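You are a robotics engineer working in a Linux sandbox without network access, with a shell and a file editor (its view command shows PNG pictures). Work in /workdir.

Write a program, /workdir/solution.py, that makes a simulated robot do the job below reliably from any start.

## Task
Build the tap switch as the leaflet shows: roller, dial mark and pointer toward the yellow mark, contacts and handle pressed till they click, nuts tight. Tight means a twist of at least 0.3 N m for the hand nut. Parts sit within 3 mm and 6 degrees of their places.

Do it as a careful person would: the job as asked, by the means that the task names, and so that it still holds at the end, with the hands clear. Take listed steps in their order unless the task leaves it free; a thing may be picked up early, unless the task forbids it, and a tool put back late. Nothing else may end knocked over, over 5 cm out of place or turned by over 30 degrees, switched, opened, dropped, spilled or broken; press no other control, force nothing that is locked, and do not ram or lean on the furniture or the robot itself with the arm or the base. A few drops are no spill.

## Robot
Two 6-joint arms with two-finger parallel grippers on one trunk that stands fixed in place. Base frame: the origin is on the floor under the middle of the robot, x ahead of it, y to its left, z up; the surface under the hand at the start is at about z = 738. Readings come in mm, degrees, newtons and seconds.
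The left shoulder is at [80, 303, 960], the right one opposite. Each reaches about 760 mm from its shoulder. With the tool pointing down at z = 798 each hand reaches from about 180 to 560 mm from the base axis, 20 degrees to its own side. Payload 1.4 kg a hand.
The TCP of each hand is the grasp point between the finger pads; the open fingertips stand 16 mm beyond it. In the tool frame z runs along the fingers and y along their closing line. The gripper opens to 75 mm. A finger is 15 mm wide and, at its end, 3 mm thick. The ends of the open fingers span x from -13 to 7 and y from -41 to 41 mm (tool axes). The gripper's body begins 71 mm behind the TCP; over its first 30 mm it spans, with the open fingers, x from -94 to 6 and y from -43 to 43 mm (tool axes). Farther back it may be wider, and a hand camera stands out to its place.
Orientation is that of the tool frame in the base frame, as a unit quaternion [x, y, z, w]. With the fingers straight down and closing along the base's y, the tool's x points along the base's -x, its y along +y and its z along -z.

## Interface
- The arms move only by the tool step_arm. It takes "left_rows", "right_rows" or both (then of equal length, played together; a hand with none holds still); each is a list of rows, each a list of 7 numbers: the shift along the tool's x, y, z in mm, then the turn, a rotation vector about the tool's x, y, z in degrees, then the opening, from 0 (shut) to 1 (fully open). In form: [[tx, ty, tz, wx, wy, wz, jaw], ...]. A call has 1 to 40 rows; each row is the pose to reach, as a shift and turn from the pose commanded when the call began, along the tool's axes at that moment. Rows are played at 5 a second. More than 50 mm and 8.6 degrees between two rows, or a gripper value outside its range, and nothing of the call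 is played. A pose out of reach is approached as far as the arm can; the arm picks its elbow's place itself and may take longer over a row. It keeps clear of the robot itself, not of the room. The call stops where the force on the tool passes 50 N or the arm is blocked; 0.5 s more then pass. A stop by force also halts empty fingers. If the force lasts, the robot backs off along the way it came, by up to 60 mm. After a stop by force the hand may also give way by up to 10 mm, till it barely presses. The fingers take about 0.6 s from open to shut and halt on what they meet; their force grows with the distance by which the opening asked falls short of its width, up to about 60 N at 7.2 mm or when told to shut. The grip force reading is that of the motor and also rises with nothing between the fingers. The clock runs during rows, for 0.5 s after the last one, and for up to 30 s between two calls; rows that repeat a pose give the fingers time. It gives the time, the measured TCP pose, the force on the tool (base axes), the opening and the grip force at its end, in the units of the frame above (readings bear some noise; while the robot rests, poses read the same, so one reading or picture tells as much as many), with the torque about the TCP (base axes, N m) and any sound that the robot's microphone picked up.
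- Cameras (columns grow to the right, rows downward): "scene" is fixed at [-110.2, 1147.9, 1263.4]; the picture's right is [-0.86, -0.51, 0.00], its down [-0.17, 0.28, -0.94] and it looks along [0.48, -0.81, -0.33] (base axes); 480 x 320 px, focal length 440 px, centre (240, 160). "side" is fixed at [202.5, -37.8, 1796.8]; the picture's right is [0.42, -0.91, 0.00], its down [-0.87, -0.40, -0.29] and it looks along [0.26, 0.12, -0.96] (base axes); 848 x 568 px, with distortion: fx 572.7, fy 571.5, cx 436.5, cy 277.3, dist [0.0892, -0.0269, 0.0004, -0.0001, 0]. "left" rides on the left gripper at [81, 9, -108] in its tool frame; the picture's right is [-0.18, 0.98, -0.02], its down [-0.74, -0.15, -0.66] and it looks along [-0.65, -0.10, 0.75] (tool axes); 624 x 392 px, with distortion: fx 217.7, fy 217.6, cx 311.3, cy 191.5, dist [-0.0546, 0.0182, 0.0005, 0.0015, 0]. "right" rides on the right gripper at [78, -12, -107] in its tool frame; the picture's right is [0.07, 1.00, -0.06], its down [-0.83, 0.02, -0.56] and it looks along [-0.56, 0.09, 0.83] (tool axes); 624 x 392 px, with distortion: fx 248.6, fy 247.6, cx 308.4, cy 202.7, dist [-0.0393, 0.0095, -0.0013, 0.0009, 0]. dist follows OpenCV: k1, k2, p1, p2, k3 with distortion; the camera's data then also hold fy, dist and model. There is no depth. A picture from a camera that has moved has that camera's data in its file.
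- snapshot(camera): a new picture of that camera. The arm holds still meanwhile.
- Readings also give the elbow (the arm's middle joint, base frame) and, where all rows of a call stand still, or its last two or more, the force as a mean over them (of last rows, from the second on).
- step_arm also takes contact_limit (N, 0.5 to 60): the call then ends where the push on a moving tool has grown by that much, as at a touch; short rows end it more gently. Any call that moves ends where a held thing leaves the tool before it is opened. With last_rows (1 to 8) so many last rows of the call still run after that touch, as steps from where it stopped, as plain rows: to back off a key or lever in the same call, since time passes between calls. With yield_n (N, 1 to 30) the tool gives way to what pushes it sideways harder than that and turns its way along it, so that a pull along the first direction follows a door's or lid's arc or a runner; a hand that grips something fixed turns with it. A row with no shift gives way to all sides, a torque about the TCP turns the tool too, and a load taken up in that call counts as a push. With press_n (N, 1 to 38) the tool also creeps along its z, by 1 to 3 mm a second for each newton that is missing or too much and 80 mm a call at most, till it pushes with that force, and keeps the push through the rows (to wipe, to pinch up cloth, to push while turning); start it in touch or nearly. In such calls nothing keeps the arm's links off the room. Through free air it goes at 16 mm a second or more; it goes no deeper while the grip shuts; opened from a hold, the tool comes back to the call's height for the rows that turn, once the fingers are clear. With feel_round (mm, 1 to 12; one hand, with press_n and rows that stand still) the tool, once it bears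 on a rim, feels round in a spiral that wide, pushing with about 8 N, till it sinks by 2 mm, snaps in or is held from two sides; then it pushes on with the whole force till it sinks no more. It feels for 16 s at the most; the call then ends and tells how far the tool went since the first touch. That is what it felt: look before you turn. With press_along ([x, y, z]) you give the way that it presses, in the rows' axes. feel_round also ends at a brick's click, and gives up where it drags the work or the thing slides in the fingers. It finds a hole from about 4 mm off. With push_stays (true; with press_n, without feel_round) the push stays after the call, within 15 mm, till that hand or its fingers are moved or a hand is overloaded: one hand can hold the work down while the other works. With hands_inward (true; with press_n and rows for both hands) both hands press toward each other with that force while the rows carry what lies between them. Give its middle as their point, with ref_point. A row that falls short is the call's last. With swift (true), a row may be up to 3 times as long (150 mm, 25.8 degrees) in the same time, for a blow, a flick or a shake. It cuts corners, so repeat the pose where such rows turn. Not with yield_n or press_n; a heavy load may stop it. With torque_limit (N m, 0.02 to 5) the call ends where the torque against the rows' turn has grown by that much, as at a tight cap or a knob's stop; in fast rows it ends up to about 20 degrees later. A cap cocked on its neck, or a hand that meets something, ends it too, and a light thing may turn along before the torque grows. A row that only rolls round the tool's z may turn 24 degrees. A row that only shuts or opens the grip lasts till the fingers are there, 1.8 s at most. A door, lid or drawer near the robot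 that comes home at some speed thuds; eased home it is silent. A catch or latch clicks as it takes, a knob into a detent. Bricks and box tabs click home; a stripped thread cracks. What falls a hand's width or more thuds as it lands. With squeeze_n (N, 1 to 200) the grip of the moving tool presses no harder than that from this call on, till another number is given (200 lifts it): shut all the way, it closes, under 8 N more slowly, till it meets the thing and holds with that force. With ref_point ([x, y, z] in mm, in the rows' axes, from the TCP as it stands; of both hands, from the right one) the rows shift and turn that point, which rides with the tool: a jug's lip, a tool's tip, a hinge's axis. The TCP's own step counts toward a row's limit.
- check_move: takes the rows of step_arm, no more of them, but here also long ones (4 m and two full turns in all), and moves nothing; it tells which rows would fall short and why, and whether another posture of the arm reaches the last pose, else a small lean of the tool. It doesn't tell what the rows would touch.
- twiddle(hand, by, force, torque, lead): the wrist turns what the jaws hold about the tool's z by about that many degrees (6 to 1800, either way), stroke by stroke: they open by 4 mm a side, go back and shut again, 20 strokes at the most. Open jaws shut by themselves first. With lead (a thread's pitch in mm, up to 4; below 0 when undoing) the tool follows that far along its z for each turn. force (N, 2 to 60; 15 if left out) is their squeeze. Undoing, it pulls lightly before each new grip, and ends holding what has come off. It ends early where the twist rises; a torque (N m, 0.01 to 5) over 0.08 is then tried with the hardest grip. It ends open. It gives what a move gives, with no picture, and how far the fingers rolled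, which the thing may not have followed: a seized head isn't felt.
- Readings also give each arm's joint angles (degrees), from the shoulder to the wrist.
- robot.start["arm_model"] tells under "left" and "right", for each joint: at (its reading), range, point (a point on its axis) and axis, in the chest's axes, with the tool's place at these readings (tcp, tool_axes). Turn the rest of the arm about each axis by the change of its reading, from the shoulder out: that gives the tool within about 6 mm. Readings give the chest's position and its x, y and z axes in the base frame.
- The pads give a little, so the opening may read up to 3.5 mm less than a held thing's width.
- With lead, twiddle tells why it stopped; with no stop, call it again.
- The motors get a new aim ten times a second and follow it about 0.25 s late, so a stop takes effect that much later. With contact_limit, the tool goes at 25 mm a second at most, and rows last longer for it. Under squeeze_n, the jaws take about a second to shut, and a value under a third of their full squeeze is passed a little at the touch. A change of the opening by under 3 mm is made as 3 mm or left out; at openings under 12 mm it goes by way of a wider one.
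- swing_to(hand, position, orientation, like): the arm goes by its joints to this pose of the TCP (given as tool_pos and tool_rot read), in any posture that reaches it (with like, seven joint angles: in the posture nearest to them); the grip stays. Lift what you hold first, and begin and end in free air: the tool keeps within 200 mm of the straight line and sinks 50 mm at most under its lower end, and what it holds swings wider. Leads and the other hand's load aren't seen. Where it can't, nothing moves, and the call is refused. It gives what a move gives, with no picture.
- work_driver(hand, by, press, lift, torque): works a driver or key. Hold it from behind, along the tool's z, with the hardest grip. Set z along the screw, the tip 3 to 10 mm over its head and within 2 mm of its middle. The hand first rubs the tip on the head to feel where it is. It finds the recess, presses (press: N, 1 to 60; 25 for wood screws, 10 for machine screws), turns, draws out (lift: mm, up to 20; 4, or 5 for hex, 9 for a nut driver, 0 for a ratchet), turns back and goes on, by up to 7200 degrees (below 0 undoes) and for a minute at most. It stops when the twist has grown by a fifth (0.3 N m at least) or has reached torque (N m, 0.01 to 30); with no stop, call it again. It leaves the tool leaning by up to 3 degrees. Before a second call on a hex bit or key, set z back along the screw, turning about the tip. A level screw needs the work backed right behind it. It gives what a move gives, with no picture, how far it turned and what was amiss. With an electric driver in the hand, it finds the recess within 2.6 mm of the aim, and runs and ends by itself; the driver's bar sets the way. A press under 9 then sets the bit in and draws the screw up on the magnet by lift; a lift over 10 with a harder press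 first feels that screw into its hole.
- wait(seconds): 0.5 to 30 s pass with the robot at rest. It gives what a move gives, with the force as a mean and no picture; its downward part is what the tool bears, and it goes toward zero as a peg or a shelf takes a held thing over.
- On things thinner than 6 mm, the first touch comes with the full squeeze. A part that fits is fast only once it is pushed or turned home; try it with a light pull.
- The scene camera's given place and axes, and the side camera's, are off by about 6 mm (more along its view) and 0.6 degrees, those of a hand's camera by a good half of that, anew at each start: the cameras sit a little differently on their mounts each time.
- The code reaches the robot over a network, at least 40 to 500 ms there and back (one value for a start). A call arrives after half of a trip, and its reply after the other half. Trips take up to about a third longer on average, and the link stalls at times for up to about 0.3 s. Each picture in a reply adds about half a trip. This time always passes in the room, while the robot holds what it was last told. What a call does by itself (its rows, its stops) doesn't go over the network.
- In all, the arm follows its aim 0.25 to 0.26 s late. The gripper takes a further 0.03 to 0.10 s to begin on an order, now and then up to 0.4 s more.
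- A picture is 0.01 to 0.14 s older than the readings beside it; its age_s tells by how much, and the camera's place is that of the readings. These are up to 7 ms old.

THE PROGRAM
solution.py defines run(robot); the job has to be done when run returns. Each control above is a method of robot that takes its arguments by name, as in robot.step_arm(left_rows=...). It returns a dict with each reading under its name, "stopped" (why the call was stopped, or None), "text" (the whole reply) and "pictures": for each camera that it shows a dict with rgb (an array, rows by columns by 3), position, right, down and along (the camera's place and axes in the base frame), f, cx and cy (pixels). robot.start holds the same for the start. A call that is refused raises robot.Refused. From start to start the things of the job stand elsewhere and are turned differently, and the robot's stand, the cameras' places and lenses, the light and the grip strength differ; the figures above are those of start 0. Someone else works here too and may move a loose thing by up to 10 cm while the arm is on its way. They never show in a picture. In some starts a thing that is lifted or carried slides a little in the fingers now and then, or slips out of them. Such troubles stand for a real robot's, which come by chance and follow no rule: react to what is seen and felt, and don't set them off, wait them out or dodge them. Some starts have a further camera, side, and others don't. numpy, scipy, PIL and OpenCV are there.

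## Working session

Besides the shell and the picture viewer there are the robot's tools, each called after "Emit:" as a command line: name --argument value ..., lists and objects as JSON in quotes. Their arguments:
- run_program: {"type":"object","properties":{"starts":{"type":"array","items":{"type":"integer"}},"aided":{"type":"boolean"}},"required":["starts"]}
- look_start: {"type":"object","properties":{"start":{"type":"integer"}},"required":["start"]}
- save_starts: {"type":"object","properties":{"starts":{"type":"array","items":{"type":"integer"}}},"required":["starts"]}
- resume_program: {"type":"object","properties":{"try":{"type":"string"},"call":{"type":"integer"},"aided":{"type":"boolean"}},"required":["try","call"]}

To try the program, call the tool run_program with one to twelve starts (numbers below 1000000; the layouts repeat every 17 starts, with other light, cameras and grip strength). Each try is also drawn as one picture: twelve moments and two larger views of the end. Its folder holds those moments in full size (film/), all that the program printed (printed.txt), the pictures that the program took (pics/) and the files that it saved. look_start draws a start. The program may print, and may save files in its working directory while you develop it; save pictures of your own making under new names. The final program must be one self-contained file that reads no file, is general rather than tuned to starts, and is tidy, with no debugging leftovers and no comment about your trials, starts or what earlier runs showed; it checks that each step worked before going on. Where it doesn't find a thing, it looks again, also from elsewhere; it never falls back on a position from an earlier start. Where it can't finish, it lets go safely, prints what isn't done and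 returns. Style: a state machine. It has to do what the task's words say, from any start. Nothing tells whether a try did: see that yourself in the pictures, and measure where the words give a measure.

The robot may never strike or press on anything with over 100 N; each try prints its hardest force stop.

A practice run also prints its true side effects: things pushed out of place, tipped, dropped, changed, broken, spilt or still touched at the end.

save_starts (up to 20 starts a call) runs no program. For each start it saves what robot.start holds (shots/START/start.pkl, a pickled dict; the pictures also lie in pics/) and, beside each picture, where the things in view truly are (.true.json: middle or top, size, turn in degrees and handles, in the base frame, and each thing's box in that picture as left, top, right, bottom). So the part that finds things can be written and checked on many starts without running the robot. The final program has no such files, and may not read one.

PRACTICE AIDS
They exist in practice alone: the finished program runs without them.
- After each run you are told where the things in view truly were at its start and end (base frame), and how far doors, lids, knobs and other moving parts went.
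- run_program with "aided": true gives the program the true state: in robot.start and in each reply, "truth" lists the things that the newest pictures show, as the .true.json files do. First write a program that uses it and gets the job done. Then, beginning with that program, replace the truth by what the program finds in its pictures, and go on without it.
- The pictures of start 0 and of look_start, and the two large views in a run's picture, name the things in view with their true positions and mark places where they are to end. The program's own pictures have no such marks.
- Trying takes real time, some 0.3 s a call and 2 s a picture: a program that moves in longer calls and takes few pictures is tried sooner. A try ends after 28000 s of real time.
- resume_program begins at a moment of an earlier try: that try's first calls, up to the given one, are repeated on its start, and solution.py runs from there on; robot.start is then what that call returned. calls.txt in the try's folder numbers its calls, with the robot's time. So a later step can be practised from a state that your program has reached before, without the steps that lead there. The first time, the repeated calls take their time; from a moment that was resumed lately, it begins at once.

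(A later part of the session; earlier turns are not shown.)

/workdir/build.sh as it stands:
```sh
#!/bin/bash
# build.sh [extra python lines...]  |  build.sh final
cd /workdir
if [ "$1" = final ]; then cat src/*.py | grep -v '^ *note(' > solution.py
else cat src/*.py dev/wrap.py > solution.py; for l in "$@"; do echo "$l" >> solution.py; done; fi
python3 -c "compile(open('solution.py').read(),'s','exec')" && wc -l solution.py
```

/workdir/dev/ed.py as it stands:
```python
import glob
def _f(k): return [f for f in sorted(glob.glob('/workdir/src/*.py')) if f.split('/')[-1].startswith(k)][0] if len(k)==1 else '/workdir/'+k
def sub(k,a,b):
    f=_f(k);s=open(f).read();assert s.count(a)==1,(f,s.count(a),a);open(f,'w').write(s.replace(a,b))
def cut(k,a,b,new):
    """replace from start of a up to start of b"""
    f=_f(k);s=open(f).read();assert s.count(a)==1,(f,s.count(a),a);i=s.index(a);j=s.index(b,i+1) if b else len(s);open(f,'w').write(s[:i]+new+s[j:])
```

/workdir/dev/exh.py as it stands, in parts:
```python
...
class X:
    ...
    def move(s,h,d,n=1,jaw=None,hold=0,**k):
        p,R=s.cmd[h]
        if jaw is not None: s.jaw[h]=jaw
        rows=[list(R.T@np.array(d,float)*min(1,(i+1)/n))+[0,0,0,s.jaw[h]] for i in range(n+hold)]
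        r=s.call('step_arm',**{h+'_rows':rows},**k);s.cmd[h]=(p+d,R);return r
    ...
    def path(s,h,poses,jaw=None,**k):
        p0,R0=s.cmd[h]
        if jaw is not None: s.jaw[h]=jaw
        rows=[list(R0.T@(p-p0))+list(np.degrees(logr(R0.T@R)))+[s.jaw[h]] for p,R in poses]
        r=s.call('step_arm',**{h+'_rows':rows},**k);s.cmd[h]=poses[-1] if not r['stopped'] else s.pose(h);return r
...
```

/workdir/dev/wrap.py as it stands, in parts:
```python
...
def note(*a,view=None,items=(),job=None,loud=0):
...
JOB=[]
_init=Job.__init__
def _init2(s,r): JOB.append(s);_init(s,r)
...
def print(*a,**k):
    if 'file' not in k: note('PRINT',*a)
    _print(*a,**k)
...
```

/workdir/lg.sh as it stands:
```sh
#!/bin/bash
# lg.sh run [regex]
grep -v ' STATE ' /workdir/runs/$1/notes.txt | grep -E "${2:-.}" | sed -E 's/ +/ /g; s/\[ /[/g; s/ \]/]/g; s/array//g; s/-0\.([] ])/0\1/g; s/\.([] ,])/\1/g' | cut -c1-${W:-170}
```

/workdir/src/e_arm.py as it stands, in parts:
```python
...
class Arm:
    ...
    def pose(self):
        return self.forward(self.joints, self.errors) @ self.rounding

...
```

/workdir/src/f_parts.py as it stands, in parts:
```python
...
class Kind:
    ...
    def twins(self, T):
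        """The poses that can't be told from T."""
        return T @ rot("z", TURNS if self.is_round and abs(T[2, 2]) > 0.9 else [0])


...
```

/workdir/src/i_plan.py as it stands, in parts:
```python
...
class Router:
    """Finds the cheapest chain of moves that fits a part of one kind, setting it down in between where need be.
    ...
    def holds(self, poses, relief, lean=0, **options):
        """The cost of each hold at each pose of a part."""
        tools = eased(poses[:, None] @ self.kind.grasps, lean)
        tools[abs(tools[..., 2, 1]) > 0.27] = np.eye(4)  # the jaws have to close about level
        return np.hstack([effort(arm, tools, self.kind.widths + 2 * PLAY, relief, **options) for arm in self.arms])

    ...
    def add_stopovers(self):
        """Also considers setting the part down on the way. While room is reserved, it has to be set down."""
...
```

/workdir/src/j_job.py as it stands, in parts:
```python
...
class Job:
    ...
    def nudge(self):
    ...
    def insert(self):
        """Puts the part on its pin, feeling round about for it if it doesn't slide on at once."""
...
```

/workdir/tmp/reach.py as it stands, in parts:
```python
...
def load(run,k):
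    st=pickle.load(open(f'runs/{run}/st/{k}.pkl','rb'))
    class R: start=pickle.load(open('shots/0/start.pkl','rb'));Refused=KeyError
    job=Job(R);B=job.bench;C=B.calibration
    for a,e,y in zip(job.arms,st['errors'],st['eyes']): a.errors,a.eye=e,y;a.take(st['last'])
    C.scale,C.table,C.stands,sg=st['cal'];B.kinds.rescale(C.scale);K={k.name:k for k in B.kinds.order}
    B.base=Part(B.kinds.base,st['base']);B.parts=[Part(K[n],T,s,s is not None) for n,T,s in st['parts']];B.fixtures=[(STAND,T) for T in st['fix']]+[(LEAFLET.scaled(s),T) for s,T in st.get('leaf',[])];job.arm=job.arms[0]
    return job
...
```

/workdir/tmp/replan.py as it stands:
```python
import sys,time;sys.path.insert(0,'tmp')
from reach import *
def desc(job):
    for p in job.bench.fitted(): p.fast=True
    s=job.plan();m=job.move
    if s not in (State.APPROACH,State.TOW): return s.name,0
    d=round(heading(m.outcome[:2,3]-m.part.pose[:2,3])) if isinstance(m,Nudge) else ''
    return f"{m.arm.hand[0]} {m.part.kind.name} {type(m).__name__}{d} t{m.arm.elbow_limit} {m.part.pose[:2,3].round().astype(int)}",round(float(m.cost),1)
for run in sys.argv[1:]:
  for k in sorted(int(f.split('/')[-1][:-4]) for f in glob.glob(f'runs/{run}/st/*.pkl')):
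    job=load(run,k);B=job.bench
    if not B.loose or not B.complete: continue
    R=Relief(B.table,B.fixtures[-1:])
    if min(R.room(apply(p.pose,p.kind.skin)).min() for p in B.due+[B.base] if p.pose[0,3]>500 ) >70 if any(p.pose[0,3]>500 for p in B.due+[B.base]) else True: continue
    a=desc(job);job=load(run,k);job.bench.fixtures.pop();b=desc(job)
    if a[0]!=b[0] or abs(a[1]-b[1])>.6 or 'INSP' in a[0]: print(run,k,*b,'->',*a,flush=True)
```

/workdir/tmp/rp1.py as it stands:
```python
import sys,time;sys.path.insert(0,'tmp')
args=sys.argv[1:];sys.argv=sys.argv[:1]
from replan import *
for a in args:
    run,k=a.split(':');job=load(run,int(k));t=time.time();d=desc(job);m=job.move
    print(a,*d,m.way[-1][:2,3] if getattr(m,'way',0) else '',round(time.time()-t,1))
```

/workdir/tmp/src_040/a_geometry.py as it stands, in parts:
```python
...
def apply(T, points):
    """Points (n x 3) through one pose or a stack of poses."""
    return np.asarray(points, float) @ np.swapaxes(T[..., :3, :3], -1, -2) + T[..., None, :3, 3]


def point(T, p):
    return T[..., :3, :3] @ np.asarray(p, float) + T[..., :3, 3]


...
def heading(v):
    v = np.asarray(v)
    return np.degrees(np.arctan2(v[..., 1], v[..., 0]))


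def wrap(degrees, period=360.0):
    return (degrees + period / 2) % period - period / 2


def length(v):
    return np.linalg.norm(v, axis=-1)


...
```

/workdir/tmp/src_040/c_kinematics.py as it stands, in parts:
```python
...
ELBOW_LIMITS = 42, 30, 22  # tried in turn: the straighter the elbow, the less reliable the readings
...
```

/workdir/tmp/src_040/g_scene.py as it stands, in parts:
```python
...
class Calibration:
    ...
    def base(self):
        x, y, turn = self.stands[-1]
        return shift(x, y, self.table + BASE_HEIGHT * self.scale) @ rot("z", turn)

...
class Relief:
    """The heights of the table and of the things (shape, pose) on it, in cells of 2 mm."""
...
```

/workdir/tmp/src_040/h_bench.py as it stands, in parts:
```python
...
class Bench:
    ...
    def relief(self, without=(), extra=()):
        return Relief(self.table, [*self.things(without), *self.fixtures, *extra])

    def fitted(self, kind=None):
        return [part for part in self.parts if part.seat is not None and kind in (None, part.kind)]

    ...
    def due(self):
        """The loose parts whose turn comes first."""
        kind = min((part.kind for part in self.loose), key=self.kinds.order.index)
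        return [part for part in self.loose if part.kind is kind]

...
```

View /workdir/runs/047_start219/film.png

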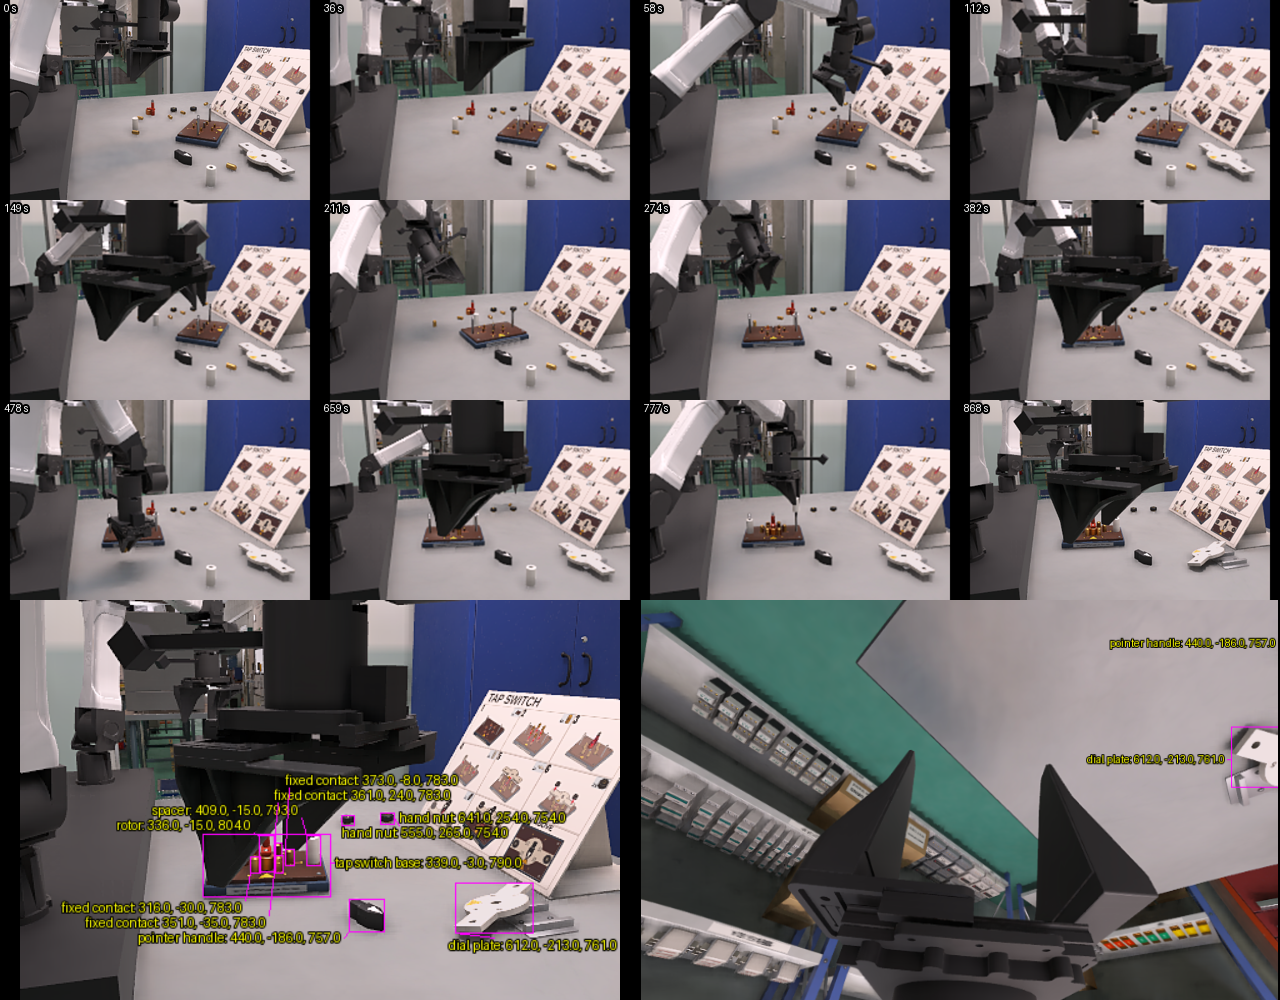

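```bash
cd /workdir && cat > tmp/d219.py <<'E'
import sys;sys.path.insert(0,'tmp')
from reach import *
job=load('047_start219',474);B=job.bench
for p in B.fitted(): p.fast=True
p=B.due[0];print(p.pose[:3,3],(p.pose[:3,:3]*100).round(),B.table)
print([ (T[:3,3],heading(T[:2,0])) for s,T in B.fixtures], heading(p.pose[:2,0]))
print('ends',point(p.pose,[90,0,0]),point(p.pose,[-90,0,0]), apply(p.pose,p.kind.skin)[:,2].min())
k=p.kind
for lim in ELBOW_LIMITS:
    for a in job.arms: a.elbow_limit=lim
    R=Router(B,job.arms,k,B.base.pose);R.add_stopovers()
    c=R.holds(k.twins(p.pose),B.relief([p]))[0]
    c2=R.holds(k.twins(p.pose),Relief(B.table,[]))[0]
    c3=R.holds(k.twins(p.pose),Relief(B.table-10,[]))[0]
    print(lim,np.isfinite(c).sum(),np.isfinite(c2).sum(),np.isfinite(c3).sum(),np.isfinite(R.onward).sum(),np.isfinite(c+R.onward).sum(),np.isfinite(c2+R.onward).sum(),np.isfinite(c3+R.onward).sum())
    tools=p.pose@k.grasps
    print('level',abs(tools[:,2,1]).min(), R.nudge(p).cost)
E
python3 tmp/d219.py; cp runs/047_start219/pics/524_right.png tmp/b.png; W=220 ./lg.sh 047_start219 '^(44[0-9]|45[0-9]) ' ; sed -n '/^45[2-8] /p' runs/047_start219/calls.txt | cut -c1-200; grep -n "^45[3-6]" -A3 runs/047_start219/texts.txt | cut -c1-400 | head -30
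```

```text
[ 602.5 -212.8  757.1] [[-81.  55. -17.]
 [-58. -78.  23.]
 [ -1.  29.  96.]] 744.7987149948486
[(array([ 623.3, -250.9,  758.5]), np.float64(-87.00176076401058)), (array([698.5,  31.5, 743.5]), np.float64(0.6))] -144.44173298488545
ends [ 529.3 -265.1  756.4] [ 675.8 -160.4  757.8] 745.118933905384
42 0 0 0 112 0 0 0
level 0.2891630215508634 inf
30 0 0 0 112 0 0 0
level 0.2891630215508634 inf
22 0 0 0 112 0 0 0
level 0.2891630215508634 inf
440 789s cling spacer 28.5 100.0 89.2 [ov73]
440 789s seated spacer 98.6 65.1 [0.1 0 -0.7 0.3 0.2 0.8] [ov74]
443 802s right dial plate Nudge 5.2 70.6 36.6 [621.8 -250.4 758.5] [5.6 -2.4 -2.8 0.5 -0.5 0] [ov75]
449 815s dial plate [(1.19, ([617, -234, 759]), 1.0)]
451 820s right dial plate Move 2.2 66.4 34.4 [616.9 -234.7 758] [0.1 -1 -0.7 0.1 -0.3 -0.1] [ov76]
452 822s down [-0.4 0.6 0.8 -0.1 -0.3 0.1]
453 824s gripped 34.5 34.8 [0 1.2 0 0 -0.3 0.2]
454 826s PRINT SET_DOWN: the right hand lost its hold
452 822.3 s step_arm
453 823.8 s step_arm
454 826.4 s step_arm
455 827.1 s swing_to
456 828.1 s step_arm
457 829.3 s step_arm
458 830.7 s step_arm
345:453 823.8 step_arm {'right_rows': 2, 'squeeze_n': 35} [678.0, -190.6, 779.7] 34.5 [6.4, 1.1, -0.6]   {}
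346:454 826.4 step_arm {'right_rows': 24} [643.9, -202.6, 814.3] 0.0 [4.7, -0.2, 0.0] stopped in row 7 (right hand): the held thing left the tool; the commanded pose is now the measured one stopped in row 7 (right hand): the held thing left the tool; the commanded pose is now the measured one {'stopped in row 7 (right hand)': 'the held thing left the tool; the commanded pose is now the measured on
347:455 827.1 swing_to {'hand': 'right', 'position': array([ 643.9, -202.6,  814.3]), 'orientation': array([-0.2,  0.9,  0.1,  0.3])} [644.0, -202.9, 814.0] 0.0 [1.4, -0.4, -0.5]   {}
348:456 828.1 step_arm {'right_rows': 2} [644.0, -202.9, 814.0] 0.0 [0.8, -0.1, 0.7]   {}
349-457 829.3 step_arm {'right_rows': 2} [644.0, -203.1, 813.9] 14.0 [-1.2, 0.1, -0.4]   {}
350-458 830.7 step_arm {'right_rows': 4} [642.2, -203.1, 856.7] 14.0 [-6.7, -1.6, -1.3]   {}
351-459 833.3 step_arm {'right_rows': 10} [493.6, -210.8, 930.5] 74.5 [1.4, 0.1, -0.2]   {}
```

View /workdir/runs/047_start219/pics/524_right.png

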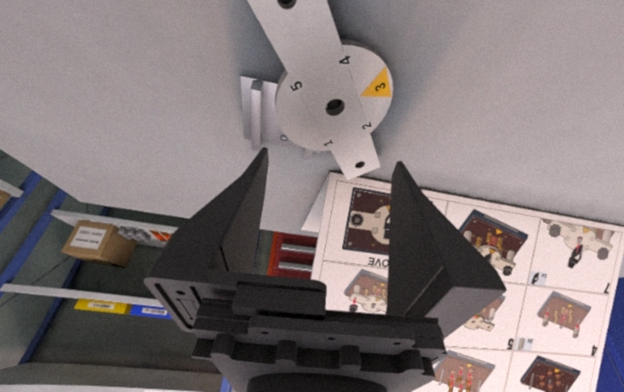

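```bash
cd /workdir && cat > tmp/e.py <<'E'
import sys;sys.path.insert(0,'dev')
from ed import *
sub('i','''        tools[abs(tools[..., 2, 1]) > 0.27] = np.eye(4)  # the jaws have to close about level
''','''        slant = 0.7 if self.kind.shape.is_big else 0.27  # the jaws close about level, but a big part may lie aslant
        tools[abs(tools[..., 2, 1]) > slant] = np.eye(4)
''')
E
python3 tmp/e.py; python3 tmp/d219.py; python3 tmp/rp1.py 047_start219:462
```

```text
[ 602.5 -212.8  757.1] [[-81.  55. -17.]
 [-58. -78.  23.]
 [ -1.  29.  96.]] 744.7987149948486
[(array([ 623.3, -250.9,  758.5]), np.float64(-87.00176076401058)), (array([698.5,  31.5, 743.5]), np.float64(0.6))] -144.44173298488545
ends [ 529.3 -265.1  756.4] [ 675.8 -160.4  757.8] 745.118933905384
42 10 12 12 112 10 12 12
level 0.2891630215508634 inf
30 10 12 12 112 10 12 12
level 0.2891630215508634 inf
22 10 12 12 112 10 12 12
level 0.2891630215508634 inf
047_start219:462 r dial plate Move t42 [ 603 -215] 1.9 [ 320. -280.] 0.5
```

```bash
cd /workdir && for f in runs/0[2-4]*/texts.txt; do grep -B1 "left the tool" $f | grep -v '^--' | sed "s#^#$(dirname $f | cut -c6-) #" | sed -E 's/the held thing.*//' | cut -c1-170; done | head -70; ./build.sh "RESUME=('047_start219',462)"
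```

```text
023_start36 331 749.9 step_arm {'left_rows': 2, 'squeeze_n': 35} [402.5, 211.4, 787.4] 11.6 [2.0, -0.5, 1.0]   {}
023_start36 332 752.4 step_arm {'left_rows': 25} [381.0, 150.5, 814.4] 0.0 [-1.1, 1.0, 0.4] stopped in row 9 (left hand): 
023_start36 429 925.9 step_arm {'right_rows': 2, 'squeeze_n': 35} [510.4, -93.8, 761.6] 35.7 [-0.9, 0.2, 0.6]   {}
023_start36 430 928.6 step_arm {'right_rows': 20} [487.9, -81.0, 802.0] 0.0 [-0.4, -1.0, 0.0] stopped in row 5 (right hand): 
023_start36 457 977.7 step_arm {'right_rows': 2, 'squeeze_n': 35} [509.1, -68.9, 762.5] 36.0 [-0.6, -0.1, 0.3]   {}
023_start36 458 980.3 step_arm {'right_rows': 21} [495.0, -75.7, 774.4] 0.0 [-1.5, -0.1, -0.4] stopped in row 4 (right hand): 
025_start16 61 129.0 step_arm {'left_rows': 2, 'squeeze_n': 35} [311.5, 114.1, 759.7] 14.0 [1.0, -1.5, 0.9]   {}
025_start16 62 131.2 step_arm {'left_rows': 13} [313.7, 219.3, 788.8] 0.2 [1.7, -1.1, -0.8] stopped in row 9 (left hand): 
025_start44 85 173.1 step_arm {'right_rows': 2, 'squeeze_n': 200} [626.2, -121.1, 840.1] 7.9 [-0.8, 0.6, 0.7]   {}
025_start44 86 176.9 step_arm {'right_rows': 15} [395.5, -21.0, 813.8] 0.0 [0.2, 0.7, 0.3] stopped in row 13 (right hand): 
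025_start44 465 956.0 step_arm {'right_rows': 2, 'squeeze_n': 35} [632.7, -286.6, 773.5] 38.5 [1.2, -0.8, 1.0]   {}
025_start44 466 958.7 step_arm {'right_rows': 23} [604.6, -295.3, 817.1] 0.0 [4.3, -0.5, 0.1] stopped in row 5 (right hand): 
025_start49 404 800.7 step_arm {'right_rows': 2, 'squeeze_n': 35} [341.7, -223.6, 762.7] 34.1 [-0.8, -0.8, 1.4]   {}
025_start49 405 802.6 step_arm {'right_rows': 16} [356.4, -170.2, 809.1] 0.0 [-1.8, -1.7, -0.5] stopped in row 4 (right hand): 
026_start27 80 154.2 step_arm {'right_rows': 2, 'squeeze_n': 35} [424.3, -182.8, 765.0] 14.0 [-0.8, 0.2, 0.7]   {}
026_start27 81 156.0 step_arm {'right_rows': 25} [390.4, -177.2, 797.1] 0.0 [-0.9, -0.4, -0.9] stopped in row 6 (right hand): 
026_start27 121 249.4 step_arm {'right_rows': 2, 'squeeze_n': 200} [627.7, -120.2, 813.9] 7.8 [0.6, 0.2, 1.7]   {}
026_start27 122 252.7 step_arm {'right_rows': 13} [415.1, -81.3, 804.2] 0.0 [-1.0, -1.2, -0.5] stopped in row 13 (right hand): 
026_start27 302 659.2 step_arm {'left_rows': 2, 'squeeze_n': 35} [555.8, 165.8, 766.1] 14.2 [7.3, -2.3, -1.9]   {}
026_start27 303 662.3 step_arm {'left_rows': 34} [509.8, 178.4, 837.0] 0.0 [0.1, 0.7, -0.6] stopped in row 10 (left hand): 
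026_start27 456 960.3 step_arm {'right_rows': 2, 'squeeze_n': 35} [437.4, -190.7, 759.2] 38.2 [-1.4, -1.2, 1.1]   {}
026_start27 457 963.4 step_arm {'right_rows': 25} [434.1, -165.0, 866.0] 0.0 [-0.2, 0.3, 0.1] stopped in row 7 (right hand): 
026_start35 632 1415.8 step_arm {'right_rows': 2, 'squeeze_n': 35} [553.7, -231.7, 776.0] 25.3 [1.6, 0.1, 1.3]   {}
026_start35 633 1419.4 step_arm {'right_rows': 34} [502.3, -162.1, 830.0] 0.0 [-0.1, -0.5, 0.7] stopped in row 11 (right hand): 
028_start20 171 398.6 step_arm {'left_rows': 2, 'squeeze_n': 35} [259.8, 128.7, 755.8] 12.4 [0.7, -0.4, 1.2]   {}
028_start20 172 400.6 step_arm {'left_rows': 12} [270.5, 101.9, 786.7] 0.0 [0.1, 0.9, 0.4] stopped in row 5 (left hand): 
028_start61 89 198.7 step_arm {'right_rows': 3} [529.6, -108.3, 802.6] 8.0 [9.9, 1.4, -0.3]   {}
028_start61 90 200.2 step_arm {'right_rows': 3} [434.5, -88.0, 787.7] 0.0 [-1.9, -1.7, 0.8] stopped in row 3 (right hand): 
034_start70 171 330.2 step_arm {'right_rows': 3} [258.5, 45.7, 799.2] 7.1 [15.6, -17.6, 0.0]   {}
034_start70 172 332.0 step_arm {'right_rows': 3} [259.8, 46.5, 797.9] 0.0 [0.7, -0.5, 0.8] stopped in row 3 (right hand): 
036_start107 92 186.0 step_arm {'right_rows': 2, 'squeeze_n': 35} [409.7, -25.3, 767.7] 21.1 [-3.6, -3.9, 0.7]   {}
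036_start107 93 188.1 step_arm {'right_rows': 14} [399.6, -46.3, 794.5] 0.0 [-0.6, 0.7, -0.3] stopped in row 5 (right hand): 
036_start108 92 195.7 step_arm {'right_rows': 3} [364.4, -15.9, 790.6] 0.0 [3.5, 0.1, -1.9]   {}
036_start108 93 196.3 step_arm {'right_rows': 1} [329.1, -13.7, 792.3] 0.0 [1.7, 1.4, -0.6] stopped in row 1 (right hand): 
039_start112 117 236.0 step_arm {'right_rows': 3} [539.5, -108.2, 807.1] 7.8 [14.2, 1.3, 0.2]   {}
039_start112 118 237.8 step_arm {'right_rows': 3} [425.8, -85.3, 775.0] 0.0 [0.6, 0.0, -0.2] stopped in row 3 (right hand): 
039_start112 140 286.5 step_arm {'left_rows': 3} [466.8, -68.2, 802.3] 7.8 [13.7, -4.5, -0.5]   {}
039_start112 141 287.7 step_arm {'left_rows': 3} [329.3, -33.6, 763.7] 0.0 [1.8, -1.5, -2.6] stopped in row 3 (left hand): 
039_start113 58 142.5 step_arm {'left_rows': 4} [292.1, -64.4, 794.7] 8.5 [1.8, -8.0, 1.3]   {}
039_start113 59 144.3 step_arm {'left_rows': 3} [266.0, 16.3, 782.2] 0.0 [0.0, -1.0, 0.4] stopped in row 3 (left hand): 
039_start113 202 504.3 step_arm {'right_rows': 2, 'squeeze_n': 35} [288.8, -220.6, 759.4] 13.9 [-1.1, 0.0, 0.7]   {}
039_start113 203 510.8 step_arm {'right_rows': 40} [296.9, -130.3, 854.5] 0.0 [0.6, 0.2, 0.0] stopped in row 26 (right hand): 
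039_start114 91 227.8 step_arm {'left_rows': 3} [461.2, -57.5, 804.0] 7.9 [11.7, -4.4, 0.5]   {}
039_start114 92 230.2 step_arm {'left_rows': 3} [362.0, -43.7, 791.9] 0.0 [0.0, 0.3, 0.0] stopped in row 3 (left hand): 
039_start114 122 321.9 step_arm {'right_rows': 3} [385.5, -62.2, 807.3] 8.7 [18.1, -7.6, -0.4]   {}
039_start114 123 323.6 step_arm {'right_rows': 3} [255.6, -15.6, 808.2] 0.0 [0.0, -0.3, 0.5] stopped in row 3 (right hand): 
039_start121 80 176.4 step_arm {'right_rows': 3} [473.5, -103.5, 800.8] 7.3 [15.2, -6.0, 2.4]   {}
039_start121 81 177.8 step_arm {'right_rows': 3} [382.8, -55.1, 785.8] 0.0 [-0.3, 0.0, -0.7] stopped in row 1 (right hand): 
045_start207 55 114.5 step_arm {'left_rows': 2, 'squeeze_n': 35} [381.2, 61.0, 754.9] 20.7 [1.4, -0.6, 1.9]   {}
045_start207 56 117.9 step_arm {'left_rows': 19} [343.1, 208.4, 782.0] 0.0 [-2.8, 0.7, 0.1] stopped in row 13 (left hand): 
047_start218 413 807.2 step_arm {'right_rows': 2, 'squeeze_n': 35} [315.7, -285.7, 750.0] 34.6 [1.8, 0.2, 2.9]   {}
047_start218 414 809.5 step_arm {'right_rows': 25} [326.5, -210.5, 801.0] 12.6 [-3.0, -1.2, -0.2] stopped in row 9 (right hand): 
047_start219 453 823.8 step_arm {'right_rows': 2, 'squeeze_n': 35} [678.0, -190.6, 779.7] 34.5 [6.4, 1.1, -0.6]   {}
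047_start219 454 826.4 step_arm {'right_rows': 24} [643.9, -202.6, 814.3] 0.0 [4.7, -0.2, 0.0] stopped in row 7 (right hand): 
2054 solution.py
```

Emit:
resume_program --try "047_start219" --call 462

```text
start 219: the program ran to its end; ended at 1337 s after 212 calls; force stops 0; side effects: none; picture: runs/048_start219/film.png
truly, at the start (base frame, mm): tap switch base middle [567.0, -27.0, 790.0], turned 51.0 degrees; rotor middle [451.0, 252.0, 778.0], turned -140.0 degrees; spacer middle [360.0, 90.0, 767.0], turned -174.0 degrees; spacer middle [459.0, -308.0, 767.0], turned 111.0 degrees; dial plate middle [632.0, -251.0, 763.0], turned -87.0 degrees; fixed contact middle [513.0, 177.0, 752.0], turned -87.0 degrees; fixed contact middle [353.0, 44.0, 752.0], turned 142.0 degrees; fixed contact middle [539.0, -257.0, 752.0], turned -59.0 degrees; fixed contact middle [581.0, 223.0, 752.0], turned 107.0 degrees; fixed contact middle [398.0, 197.0, 752.0], turned -43.0 degrees; fixed contact middle [732.0, 330.0, 752.0], turned -143.0 degrees; hand nut middle [555.0, 265.0, 754.0], turned -175.0 degrees; hand nut middle [641.0, 254.0, 754.0], turned 106.0 degrees; pointer handle middle [440.0, -186.0, 757.0], turned 23.0 degrees
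truly, at the end (base frame, mm): tap switch base middle [339.0, -3.0, 790.0], turned -10.0 degrees; rotor middle [337.0, -15.0, 804.0], turned -10.0 degrees; spacer middle [268.0, 8.0, 793.0], turned 179.0 degrees; spacer middle [409.0, -16.0, 793.0], turned -61.0 degrees; dial plate middle [338.0, -3.0, 818.0], turned -10.0 degrees; fixed contact middle [304.0, 3.0, 783.0], turned -38.0 degrees; fixed contact middle [327.0, 30.0, 783.0], turned -129.0 degrees; fixed contact middle [316.0, -30.0, 783.0], turned -57.0 degrees; fixed contact middle [351.0, -36.0, 783.0], turned 68.0 degrees; fixed contact middle [361.0, 24.0, 783.0], turned 46.0 degrees; fixed contact middle [373.0, -9.0, 783.0], turned 173.0 degrees; hand nut middle [268.0, 9.0, 830.0], turned 148.0 degrees; hand nut middle [409.0, -15.0, 830.0], turned 15.0 degrees; pointer handle middle [339.0, -1.0, 836.0], turned -9.0 degrees
```

```bash
cd /workdir && cat dev/wrap.py; cat src/d_view.py
```

```text
# ---- dev wrapper
import pickle,time,traceback,os
np.set_printoptions(precision=1,suppress=True,linewidth=250,legacy='1.25')
cv2.setNumThreads(1)
LOG=open('notes.txt','w');TXT=open('texts.txt','w');NOW=dict(t=0,n=0,pic=0,truth=[])
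def _fmt(x): return '%.1f'%x if isinstance(x,(float,np.floating)) else str(x)
def note(*a,view=None,items=(),job=None,loud=0):
    s='%d %.0fs '%(NOW['n'],NOW['t'])+' '.join(map(_fmt,a))
    if view is not None:
        NOW['pic']+=1;os.makedirs('ov',exist_ok=True);s+=' [ov%d]'%NOW['pic']
        im=cv2.resize(np.clip(view.rgb*190,0,255).astype(np.uint8)[:,:,::-1],None,fx=2,fy=2,interpolation=cv2.INTER_CUBIC)
        for sh,T in items:
            for p in Outline(view,sh,T).pixels: cv2.circle(im,tuple(np.round((p*2+.5)*8).astype(int).tolist()),5,(0,255,0),-1,cv2.LINE_AA,3)
        cv2.imwrite('ov/%d.jpg'%NOW['pic'],im[::-1,::-1])
        pickle.dump(dict(text=s,k=view.k,view={a:b for a,b in view.__dict__.items() if a not in('rgb','free','arm')},scale=JOB[0].bench.calibration.scale,table=JOB[0].bench.table,
            items=[(_name(sh),T) for sh,T in items],fit=NOW.get('fit'),things=[(_name(sh),T) for sh,T in JOB[0].bench.things()]),open('ov/%d.pkl'%NOW['pic'],'wb'))
    print(s,file=LOG,flush=True)
    if job is not None and a[1]=='PLAN':
        os.makedirs('st',exist_ok=True);
        st=dict(errors=[x.errors for x in job.arms],eyes=[x.eye for x in job.arms],cal=(job.bench.calibration.scale,job.bench.calibration.table,job.bench.calibration.stands,[(s[0].hand,*s[1:]) for s in job.bench.calibration.sightings]),base=job.bench.base.pose,parts=[(p.kind.name,p.pose,p.seat) for p in job.bench.parts],fix=[T for s,T in job.bench.fixtures if s is STAND],leaf=[(s.radius/LEAFLET.radius,T) for s,T in job.bench.fixtures if s is not STAND],arm=job.arm.hand,jaws=[x.jaw for x in job.arms],last=NOW['last'])
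        pickle.dump(st,open('st/%d.pkl'%NOW['n'],'wb'))
        if STOP(job): raise SystemExit
def spy(arm):
    if not NOW['truth']: return ''
    f=NOW['last'].get(arm.hand+'_wrist_force');arm.robot.snapshot(camera='scene');b=[t for t in NOW['truth'] if 'base' in t['name']]
    return 'F%s %s'%(f,[(t['centre'],t['yaw'],t['tilt']) for t in b])
JOB=[]
_init=Job.__init__
def _init2(s,r): JOB.append(s);_init(s,r)
Job.__init__=_init2
def _name(sh):
    K=JOB[0].bench.kinds
    return ([k.name for k in [K.base,*K.order] if k.shape is sh]+['gripper'])[0]
_fit=fit
def fit(view,shape,T,doubt,screens=(),*a,**k):
    NOW['fit']=(_name(shape),T,doubt,[(_name(s),S) for s,S in screens],a,k,bool(view.free.all()))
    return _fit(view,shape,T,doubt,screens,*a,**k)
_look=Arm.look
def _look2(s,table):
    v=_look(s,table);v.k,v.width,v.tool,v.hand,v.truth=NOW['n'],s.width,s.pose,s.hand,NOW['truth']
    v.white=NOW['rgb'].reshape(-1,3).mean(0)/v.rgb.reshape(-1,3).mean(0,dtype=float);os.makedirs('lk',exist_ok=True)
    cv2.imwrite('lk/%d.png'%v.k,NOW['rgb'][:,:,::-1],[cv2.IMWRITE_PNG_COMPRESSION,1])
    pickle.dump({a:b for a,b in v.__dict__.items() if a not in('rgb','free','arm')},open('lk/%d.pkl'%v.k,'wb'))
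    return v
Arm.look=_look2
_print=print
def print(*a,**k):
    if 'file' not in k: note('PRINT',*a)
    _print(*a,**k)
class Proxy:
    def __init__(s,r): s._r=r;s.start=r.start;s.Refused=r.Refused
    def __getattr__(s,n):
        def call(**k):
            NOW['n']+=1;r=getattr(s._r,n)(**k);NOW['t']=r.get('time_s',NOW['t'])
            if n=='snapshot': NOW['rgb']=r['pictures'][k['camera']]['rgb'];NOW['truth']=r.get('truth',[])
            else:
                NOW['last']={a:b for a,b in r.items() if a!='pictures'}
                skip=('left_','right_','chest','time_s','truth','left joints allow','right joints allow');h=k.get('hand') or ('left' if 'left_rows' in k else 'right')
                _print(NOW['n'],NOW['t'],n,{a:(len(b) if 'rows' in a else np.round(b,2) if isinstance(b,list) else b) for a,b in k.items()},r.get(h+'_tool_pos'),r.get(h+'_width'),r.get(h+'_wrist_force'),r.get('stopped') or '',' | '.join(l for l in r['text'].split('\n') if not l.startswith(skip)),{a:b for a,b in r.items() if not a.startswith(skip) and a not in('text','pictures','stopped')},file=TXT,flush=True)
            return r
        return call
RESUME=None
STOP=lambda job:False
def run(robot):
    t0=time.process_time()
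    try:
        if RESUME:
            st=pickle.load(open('/workdir/runs/%s/st/%d.pkl'%RESUME,'rb'));px=Proxy(robot);NOW['n']=RESUME[1]
            px.start={**px.wait(seconds=.5),'pictures':{h:px.snapshot(camera=h)['pictures'][h] for h in HANDS}}
            job=Job(px);B=job.bench;C=B.calibration;A=dict(zip(HANDS,job.arms))
            for a,e,y,j in zip(job.arms,st['errors'],st['eyes'],st['jaws']): a.errors,a.eye,a.jaw=e,y,j
            C.scale,C.table,C.stands,sg=st['cal'];C.sightings=[(A[s[0]],*s[1:]) for s in sg];B.kinds.rescale(C.scale);K={k.name:k for k in B.kinds.order}
            B.base=Part(B.kinds.base,st['base']);B.parts=[Part(K[n],T,s,s is not None) for n,T,s in st['parts']];B.fixtures=[(STAND,T) for T in st['fix']]+[(LEAFLET.scaled(s),T) for s,T in st.get('leaf',[])];job.arm=A[st['arm']]
            job.run(State.PLAN)
        else: Job(Proxy(robot)).run()
    except SystemExit: pass
    except Exception: print(traceback.format_exc()[-900:])
    import resource
    note('cpu',time.process_time()-t0,'MB',resource.getrusage(0).ru_maxrss//1024)


# ---------------------------------------------------------------- pictures

class View:
    """A picture, with its colours scaled so that the table is white, and the pose of its camera."""

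    def __init__(self, picture):
        self.rgb = picture["rgb"].astype(np.float32)
        self.size = np.array(self.rgb.shape[1::-1])
        self.focal = np.array([picture["f"], picture.get("fy", picture["f"])])
        self.centre = np.array([picture["cx"], picture["cy"]]) - 0.5
        self.dist = np.array(picture.get("dist", np.zeros(5)), float)
        axes = np.array([picture["right"], picture["down"], picture["along"]]).T
        self.pose = pose(picture["position"], Rotation.from_matrix(axes).as_matrix())
        self.free = np.ones(self.rgb.shape[:2], np.uint8)

    def project(self, points):
        """Pixels of points in the camera's frame."""
        depth = np.maximum(points[..., 2], 0.4 * length(points[..., :2]) + 1e-6)
        x, y = points[..., 0] / depth, points[..., 1] / depth
        k1, k2, p1, p2, k3 = self.dist
        r = np.minimum(x * x + y * y, 0.3 * length(self.size / self.focal) ** 2)  # the model ends at the corners
        gain = 1 + r * (k1 + r * (k2 + r * k3))
        bent = [x * gain + 2 * p1 * x * y + p2 * (r + 2 * x * x), y * gain + p1 * (r + 2 * y * y) + 2 * p2 * x * y]
        return np.stack(bent, -1) * self.focal + self.centre

    def pixels(self, points):
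        return self.project(apply(inverse(self.pose), points))

    def on_level(self, pixels, z):
        """Where the rays of the pixels meet the level z."""
        ideal = (np.asarray(pixels, float).reshape(-1, 1, 2) - self.centre) / self.focal
        rays = flat(cv2.undistortPoints(ideal, np.eye(3), self.dist)[:, 0], 1) @ self.pose[:3, :3].T
        return self.pose[:3, 3] + rays * ((z - self.pose[2, 3]) / np.minimum(rays[:, 2], -1e-3))[:, None]

    def shows(self, pixels):
        inside = np.all((pixels > 2) & (pixels < self.size - 3), -1)
        u, v = np.moveaxis(np.clip(np.round(pixels), 0, self.size - 1).astype(int), -1, 0)
        return inside & (self.free[v, u] > 0)

    def stencil(self, shape, T, grow):
        """The pixels that a shape covers."""
        mask, T = np.zeros_like(self.free), inverse(self.pose) @ T
        eye = inverse(T)[:3, 3]
        for solid in shape.solids:
            if point(T, solid.middle)[2] > 0:
                outline = self.project(apply(T, along_loop(solid.silhouette(eye), 2.0)[0]))
                cv2.fillPoly(mask, [np.round(outline).astype(np.int32)], 1)
        return cv2.dilate(mask, cv2.getStructuringElement(cv2.MORPH_ELLIPSE, (2 * grow + 1,) * 2))

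    def balance(self, table):
        grid = np.mgrid[4:self.size[0]:8, 4:self.size[1]:8].reshape(2, -1).T
        grid = grid[self.shows(grid)]
        x, y, _ = self.on_level(grid, table).T
        on_table = (x > 200) & (x < 680) & (abs(y) < 470)
        grid = grid[on_table] if on_table.sum() > 50 else grid
        colours = self.rgb[grid[:, 1], grid[:, 0]]
        order = np.argsort(colours.min(1))
        self.rgb /= np.maximum(np.median(colours[order[len(order) // 2:len(order) * 9 // 10]], 0), 20)

    def sample(self, pixels):
        grid = pixels.astype(np.float32).reshape(len(pixels), -1, 2)
        colours = cv2.remap(self.rgb, grid, None, cv2.INTER_LINEAR, borderMode=cv2.BORDER_REPLICATE)
        return colours.reshape(pixels.shape[:-1] + (3,))


# How clearly (0 to 1) colours stand out from the table in one way or another.

def warm(colours):
    return np.clip(5 * (colours[..., 0] - colours[..., 2]) / (colours[..., 0] + 0.15) - 0.8, 0, 1)


def dark(colours):
    return np.clip(3 * (0.68 - colours.max(-1)), 0, 1) * (1 - warm(colours))


def dim(colours):
    return np.clip(2 * (1.1 - colours.max(-1)), 0, 1)


def warm_or_dark(colours):
    return warm(colours) + dark(colours)


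class Outline:
    """The contours of a shape as they should appear in a view, less what the screens (shape, pose) hide."""

    def __init__(self, view, shape, T, screens=(), most=1000, spacing=2.5):
        self.view = view
        eye = point(inverse(T), view.pose[:3, 3])
        points, tangents, tones = shape.contours(eye, spacing * length(eye - shape.middle) / view.focal[0])
        seen = view.shows(view.pixels(apply(T, points)))
        for screen, S in screens:
            back = inverse(S)
            seen[seen] = ~screen.hides(apply(back @ T, points[seen]), point(back, view.pose[:3, 3]), 1.2)
        self.share, seen = seen.sum() / max(len(seen), 1), np.flatnonzero(seen)[::1 + seen.sum() // most]
        self.points, self.tangents, self.tones = points[seen], tangents[seen], tones[seen]
        self.place(T)

    def place(self, T):
        self.pixels = self.view.pixels(apply(T, self.points))
        self.ways = unit(self.view.pixels(apply(T, self.points + 0.1 * self.tangents)) - self.pixels)
        self.normals = self.ways[:, ::-1] * [-1, 1]

    def sample(self, pixels):
        colours = self.view.sample(pixels)
        green, blue = colours[..., 1:2], colours[..., 2:]
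        return np.concatenate([colours, (green - blue) / (green + blue + 0.2)], -1)

    def contrast(self, steps):
        """Steps of colour from outside to inside (... x points x 4), measured by each point's tone."""
        return np.where(self.tones == ANY, 0.6 * length(steps[..., :3]), (steps * TONES[self.tones]).sum(-1))

    def edges(self, reach):
        """For each point, how far outward its edge lies in the picture and how clear it is (0 to 1)."""
        steps = np.arange(-reach - 1.5, reach + 1.6, 0.5)
        line = self.pixels + steps[:, None, None] * self.normals
        colours = self.sample(line + 0.8 * self.ways) + self.sample(line - 0.8 * self.ways)
        drop = self.contrast((colours[:-4] + colours[1:-3] - colours[3:-1] - colours[4:]) / 3).T
        before, at, after = drop[:, :-2], drop[:, 1:-1], drop[:, 2:]
        steps = steps[3:-3]
        peaks = np.where((at >= before) & (at > after), np.maximum(at, 0), 0)
        best = np.argmax(np.sqrt(peaks) * np.exp(-0.5 * (steps / reach) ** 2), 1)
        before, at, after, peak = (a[np.arange(len(best)), best] for a in (before, at, after, peaks))
        fine = np.clip(0.25 * (before - after) / np.minimum(before - 2 * at + after, -1e-6), -0.25, 0.25)
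        return steps[best] + fine, peak ** 2 / (peak ** 2 + 0.05 ** 2)

    def slopes(self, spots):
        """The contrast across the contours and along them, with the points put on these pixels."""
        across, along = (self.contrast(self.sample(spots - 1.5 * d) - self.sample(spots + 1.5 * d))
                         for d in (self.normals, self.ways))
        return np.maximum(across, 0), abs(along)

    def best_slide(self, reach):
        """The slide across the picture with which the contours meet the most edges, and that share."""
        steps = np.arange(-reach, reach + 1, 1 if reach < 6 else 2)
        slides = np.stack(np.meshgrid(steps, steps), -1).reshape(-1, 2)
        spots = self.pixels + slides[:, None]
        across, along = self.slopes(spots)
        scores = (across / (across + along + 0.06) * self.view.shows(spots)).mean(1)
        best = np.argmax(scores * (1 - 0.05 * (length(slides) / max(reach, 1)) ** 2))
        return slides[best], scores[best]


@dataclass
class Fit:
    pose: np.ndarray
    doubt: np.ndarray  # covariance of a nudge to the pose
    score: float = 0.0  # share of the visible contours that were found
    share: float = 0.0  # share of the contours that are visible
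    rise: float = 0.0  # how far above its resting place the thing seems to be


def best_fit(fits):
    return max(fits, key=lambda found: found.score)


def spread(*deviations):
    return np.diag(np.square(deviations)).astype(float)


def fit(view, shape, T, doubt, screens=(), slide=0, reaches=None):
    """Nudges a pose, as far as the doubt allows, till the shape's contours lie on the picture's edges."""
    camera, reaches = inverse(view.pose), reaches or (10, 6) * bool(slide and shape.is_big) + (4, 2.5, 1.5)
    prior = np.eye(6 + len(TONES)) / 0.25 ** 2
    prior[:6, :6] = inverse(doubt)
    values = np.zeros(len(prior))  # the nudge, then the pixels by which each tone's contours swell

    def rates(outline):
        moved = np.array([camera @ nudged(T, values[:6] + d) for d in 0.01 * np.eye(6)])
        return np.moveaxis(view.project(apply(moved, outline.points)) - outline.pixels, 0, -1) / 0.01

    for reach in (0,) * bool(slide) + reaches:
        outline = Outline(view, shape, nudged(T, values), screens, 1000 if reach else 150)
        if len(outline.points) < 8:
            return Fit(T, doubt)
        if not reach:
            A, b = rates(outline).reshape(-1, 6), np.tile(outline.best_slide(slide)[0], len(outline.points))
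            values[:6] = np.linalg.solve(A.T @ A + prior[:6, :6] * len(b) / 8, A.T @ b)
        for _ in range(3 * bool(reach)):
            outline.place(nudged(T, values))
            offsets, clear = outline.edges(reach)
            offsets -= values[6 + outline.tones]
            A = np.column_stack([np.einsum("nk,nkv->nv", outline.normals, rates(outline)),
                                 np.eye(len(TONES))[outline.tones]])
            weights = clear / (1 + (offsets / (0.55 * reach)) ** 2) ** 2 / (0.6 * reach) ** 2
            covariance = inverse(A.T @ (A * weights[:, None]) + prior)
            values += covariance @ (A.T @ (weights * offsets) - prior @ values)
    across, along = outline.slopes(outline.pixels + offsets[:, None] * outline.normals)
    score = np.mean(clear * (abs(offsets) < 1.1) * (along < 0.55 * across + 0.015))
    return Fit(nudged(T, values), covariance[:6, :6], float(score), outline.share)
```

```bash
cd /workdir && python3 - <<'E'
s=open('dev/wrap.py').read()
s=s.replace("""            NOW['n']+=1;r=getattr(s._r,n)(**k);NOW['t']=r.get('time_s',NOW['t'])
""","""            drop=False
            if DROP and n=='step_arm' and JOB and JOB[0].held is not None and NOW.get('fresh'):
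                key=JOB[0].arm.hand+'_rows';rows=k.get(key,[]);name=JOB[0].move.part.kind.name
                if len(rows)>8 and RNG.random()<DROP.get(name,DROP[0]):
                    far=np.flatnonzero(length(np.array(rows)[:,:3])>RNG.uniform(10,110))
                    if len(far) and far[0]+3<len(rows):
                        i=far[0];k[key]=rows[:i]+[r[:6]+[min(1,(JOB[0].arm.width+25)/75)] for r in rows[i:i+3]];drop=True;note('DROP',name,i)
            NOW['fresh']=k.get('squeeze_n')==35
            NOW['n']+=1;r=getattr(s._r,n)(**k);NOW['t']=r.get('time_s',NOW['t'])
            if drop:
                NOW['n']+=1;r=dict(s._r.step_arm(**{key:[[0]*7]*2}));r['stopped']='dropped';r['text']+='\\nleft the tool'
""")
s=s.replace("RESUME=None\n","RESUME=None\nDROP=None\nRNG=np.random.default_rng(int(time.time()))\n")
s=s.replace("def _init2(s,r): JOB.append(s);_init(s,r)","def _init2(s,r): JOB.append(s);_init(s,r);s.patience+=150*bool(DROP)")
open('dev/wrap.py','w').write(s)
E
./build.sh "DROP={0:0.3,'dial plate':0.6,'rotor':0.5,'handle':0.5}"
```

```text
2066 solution.py
```

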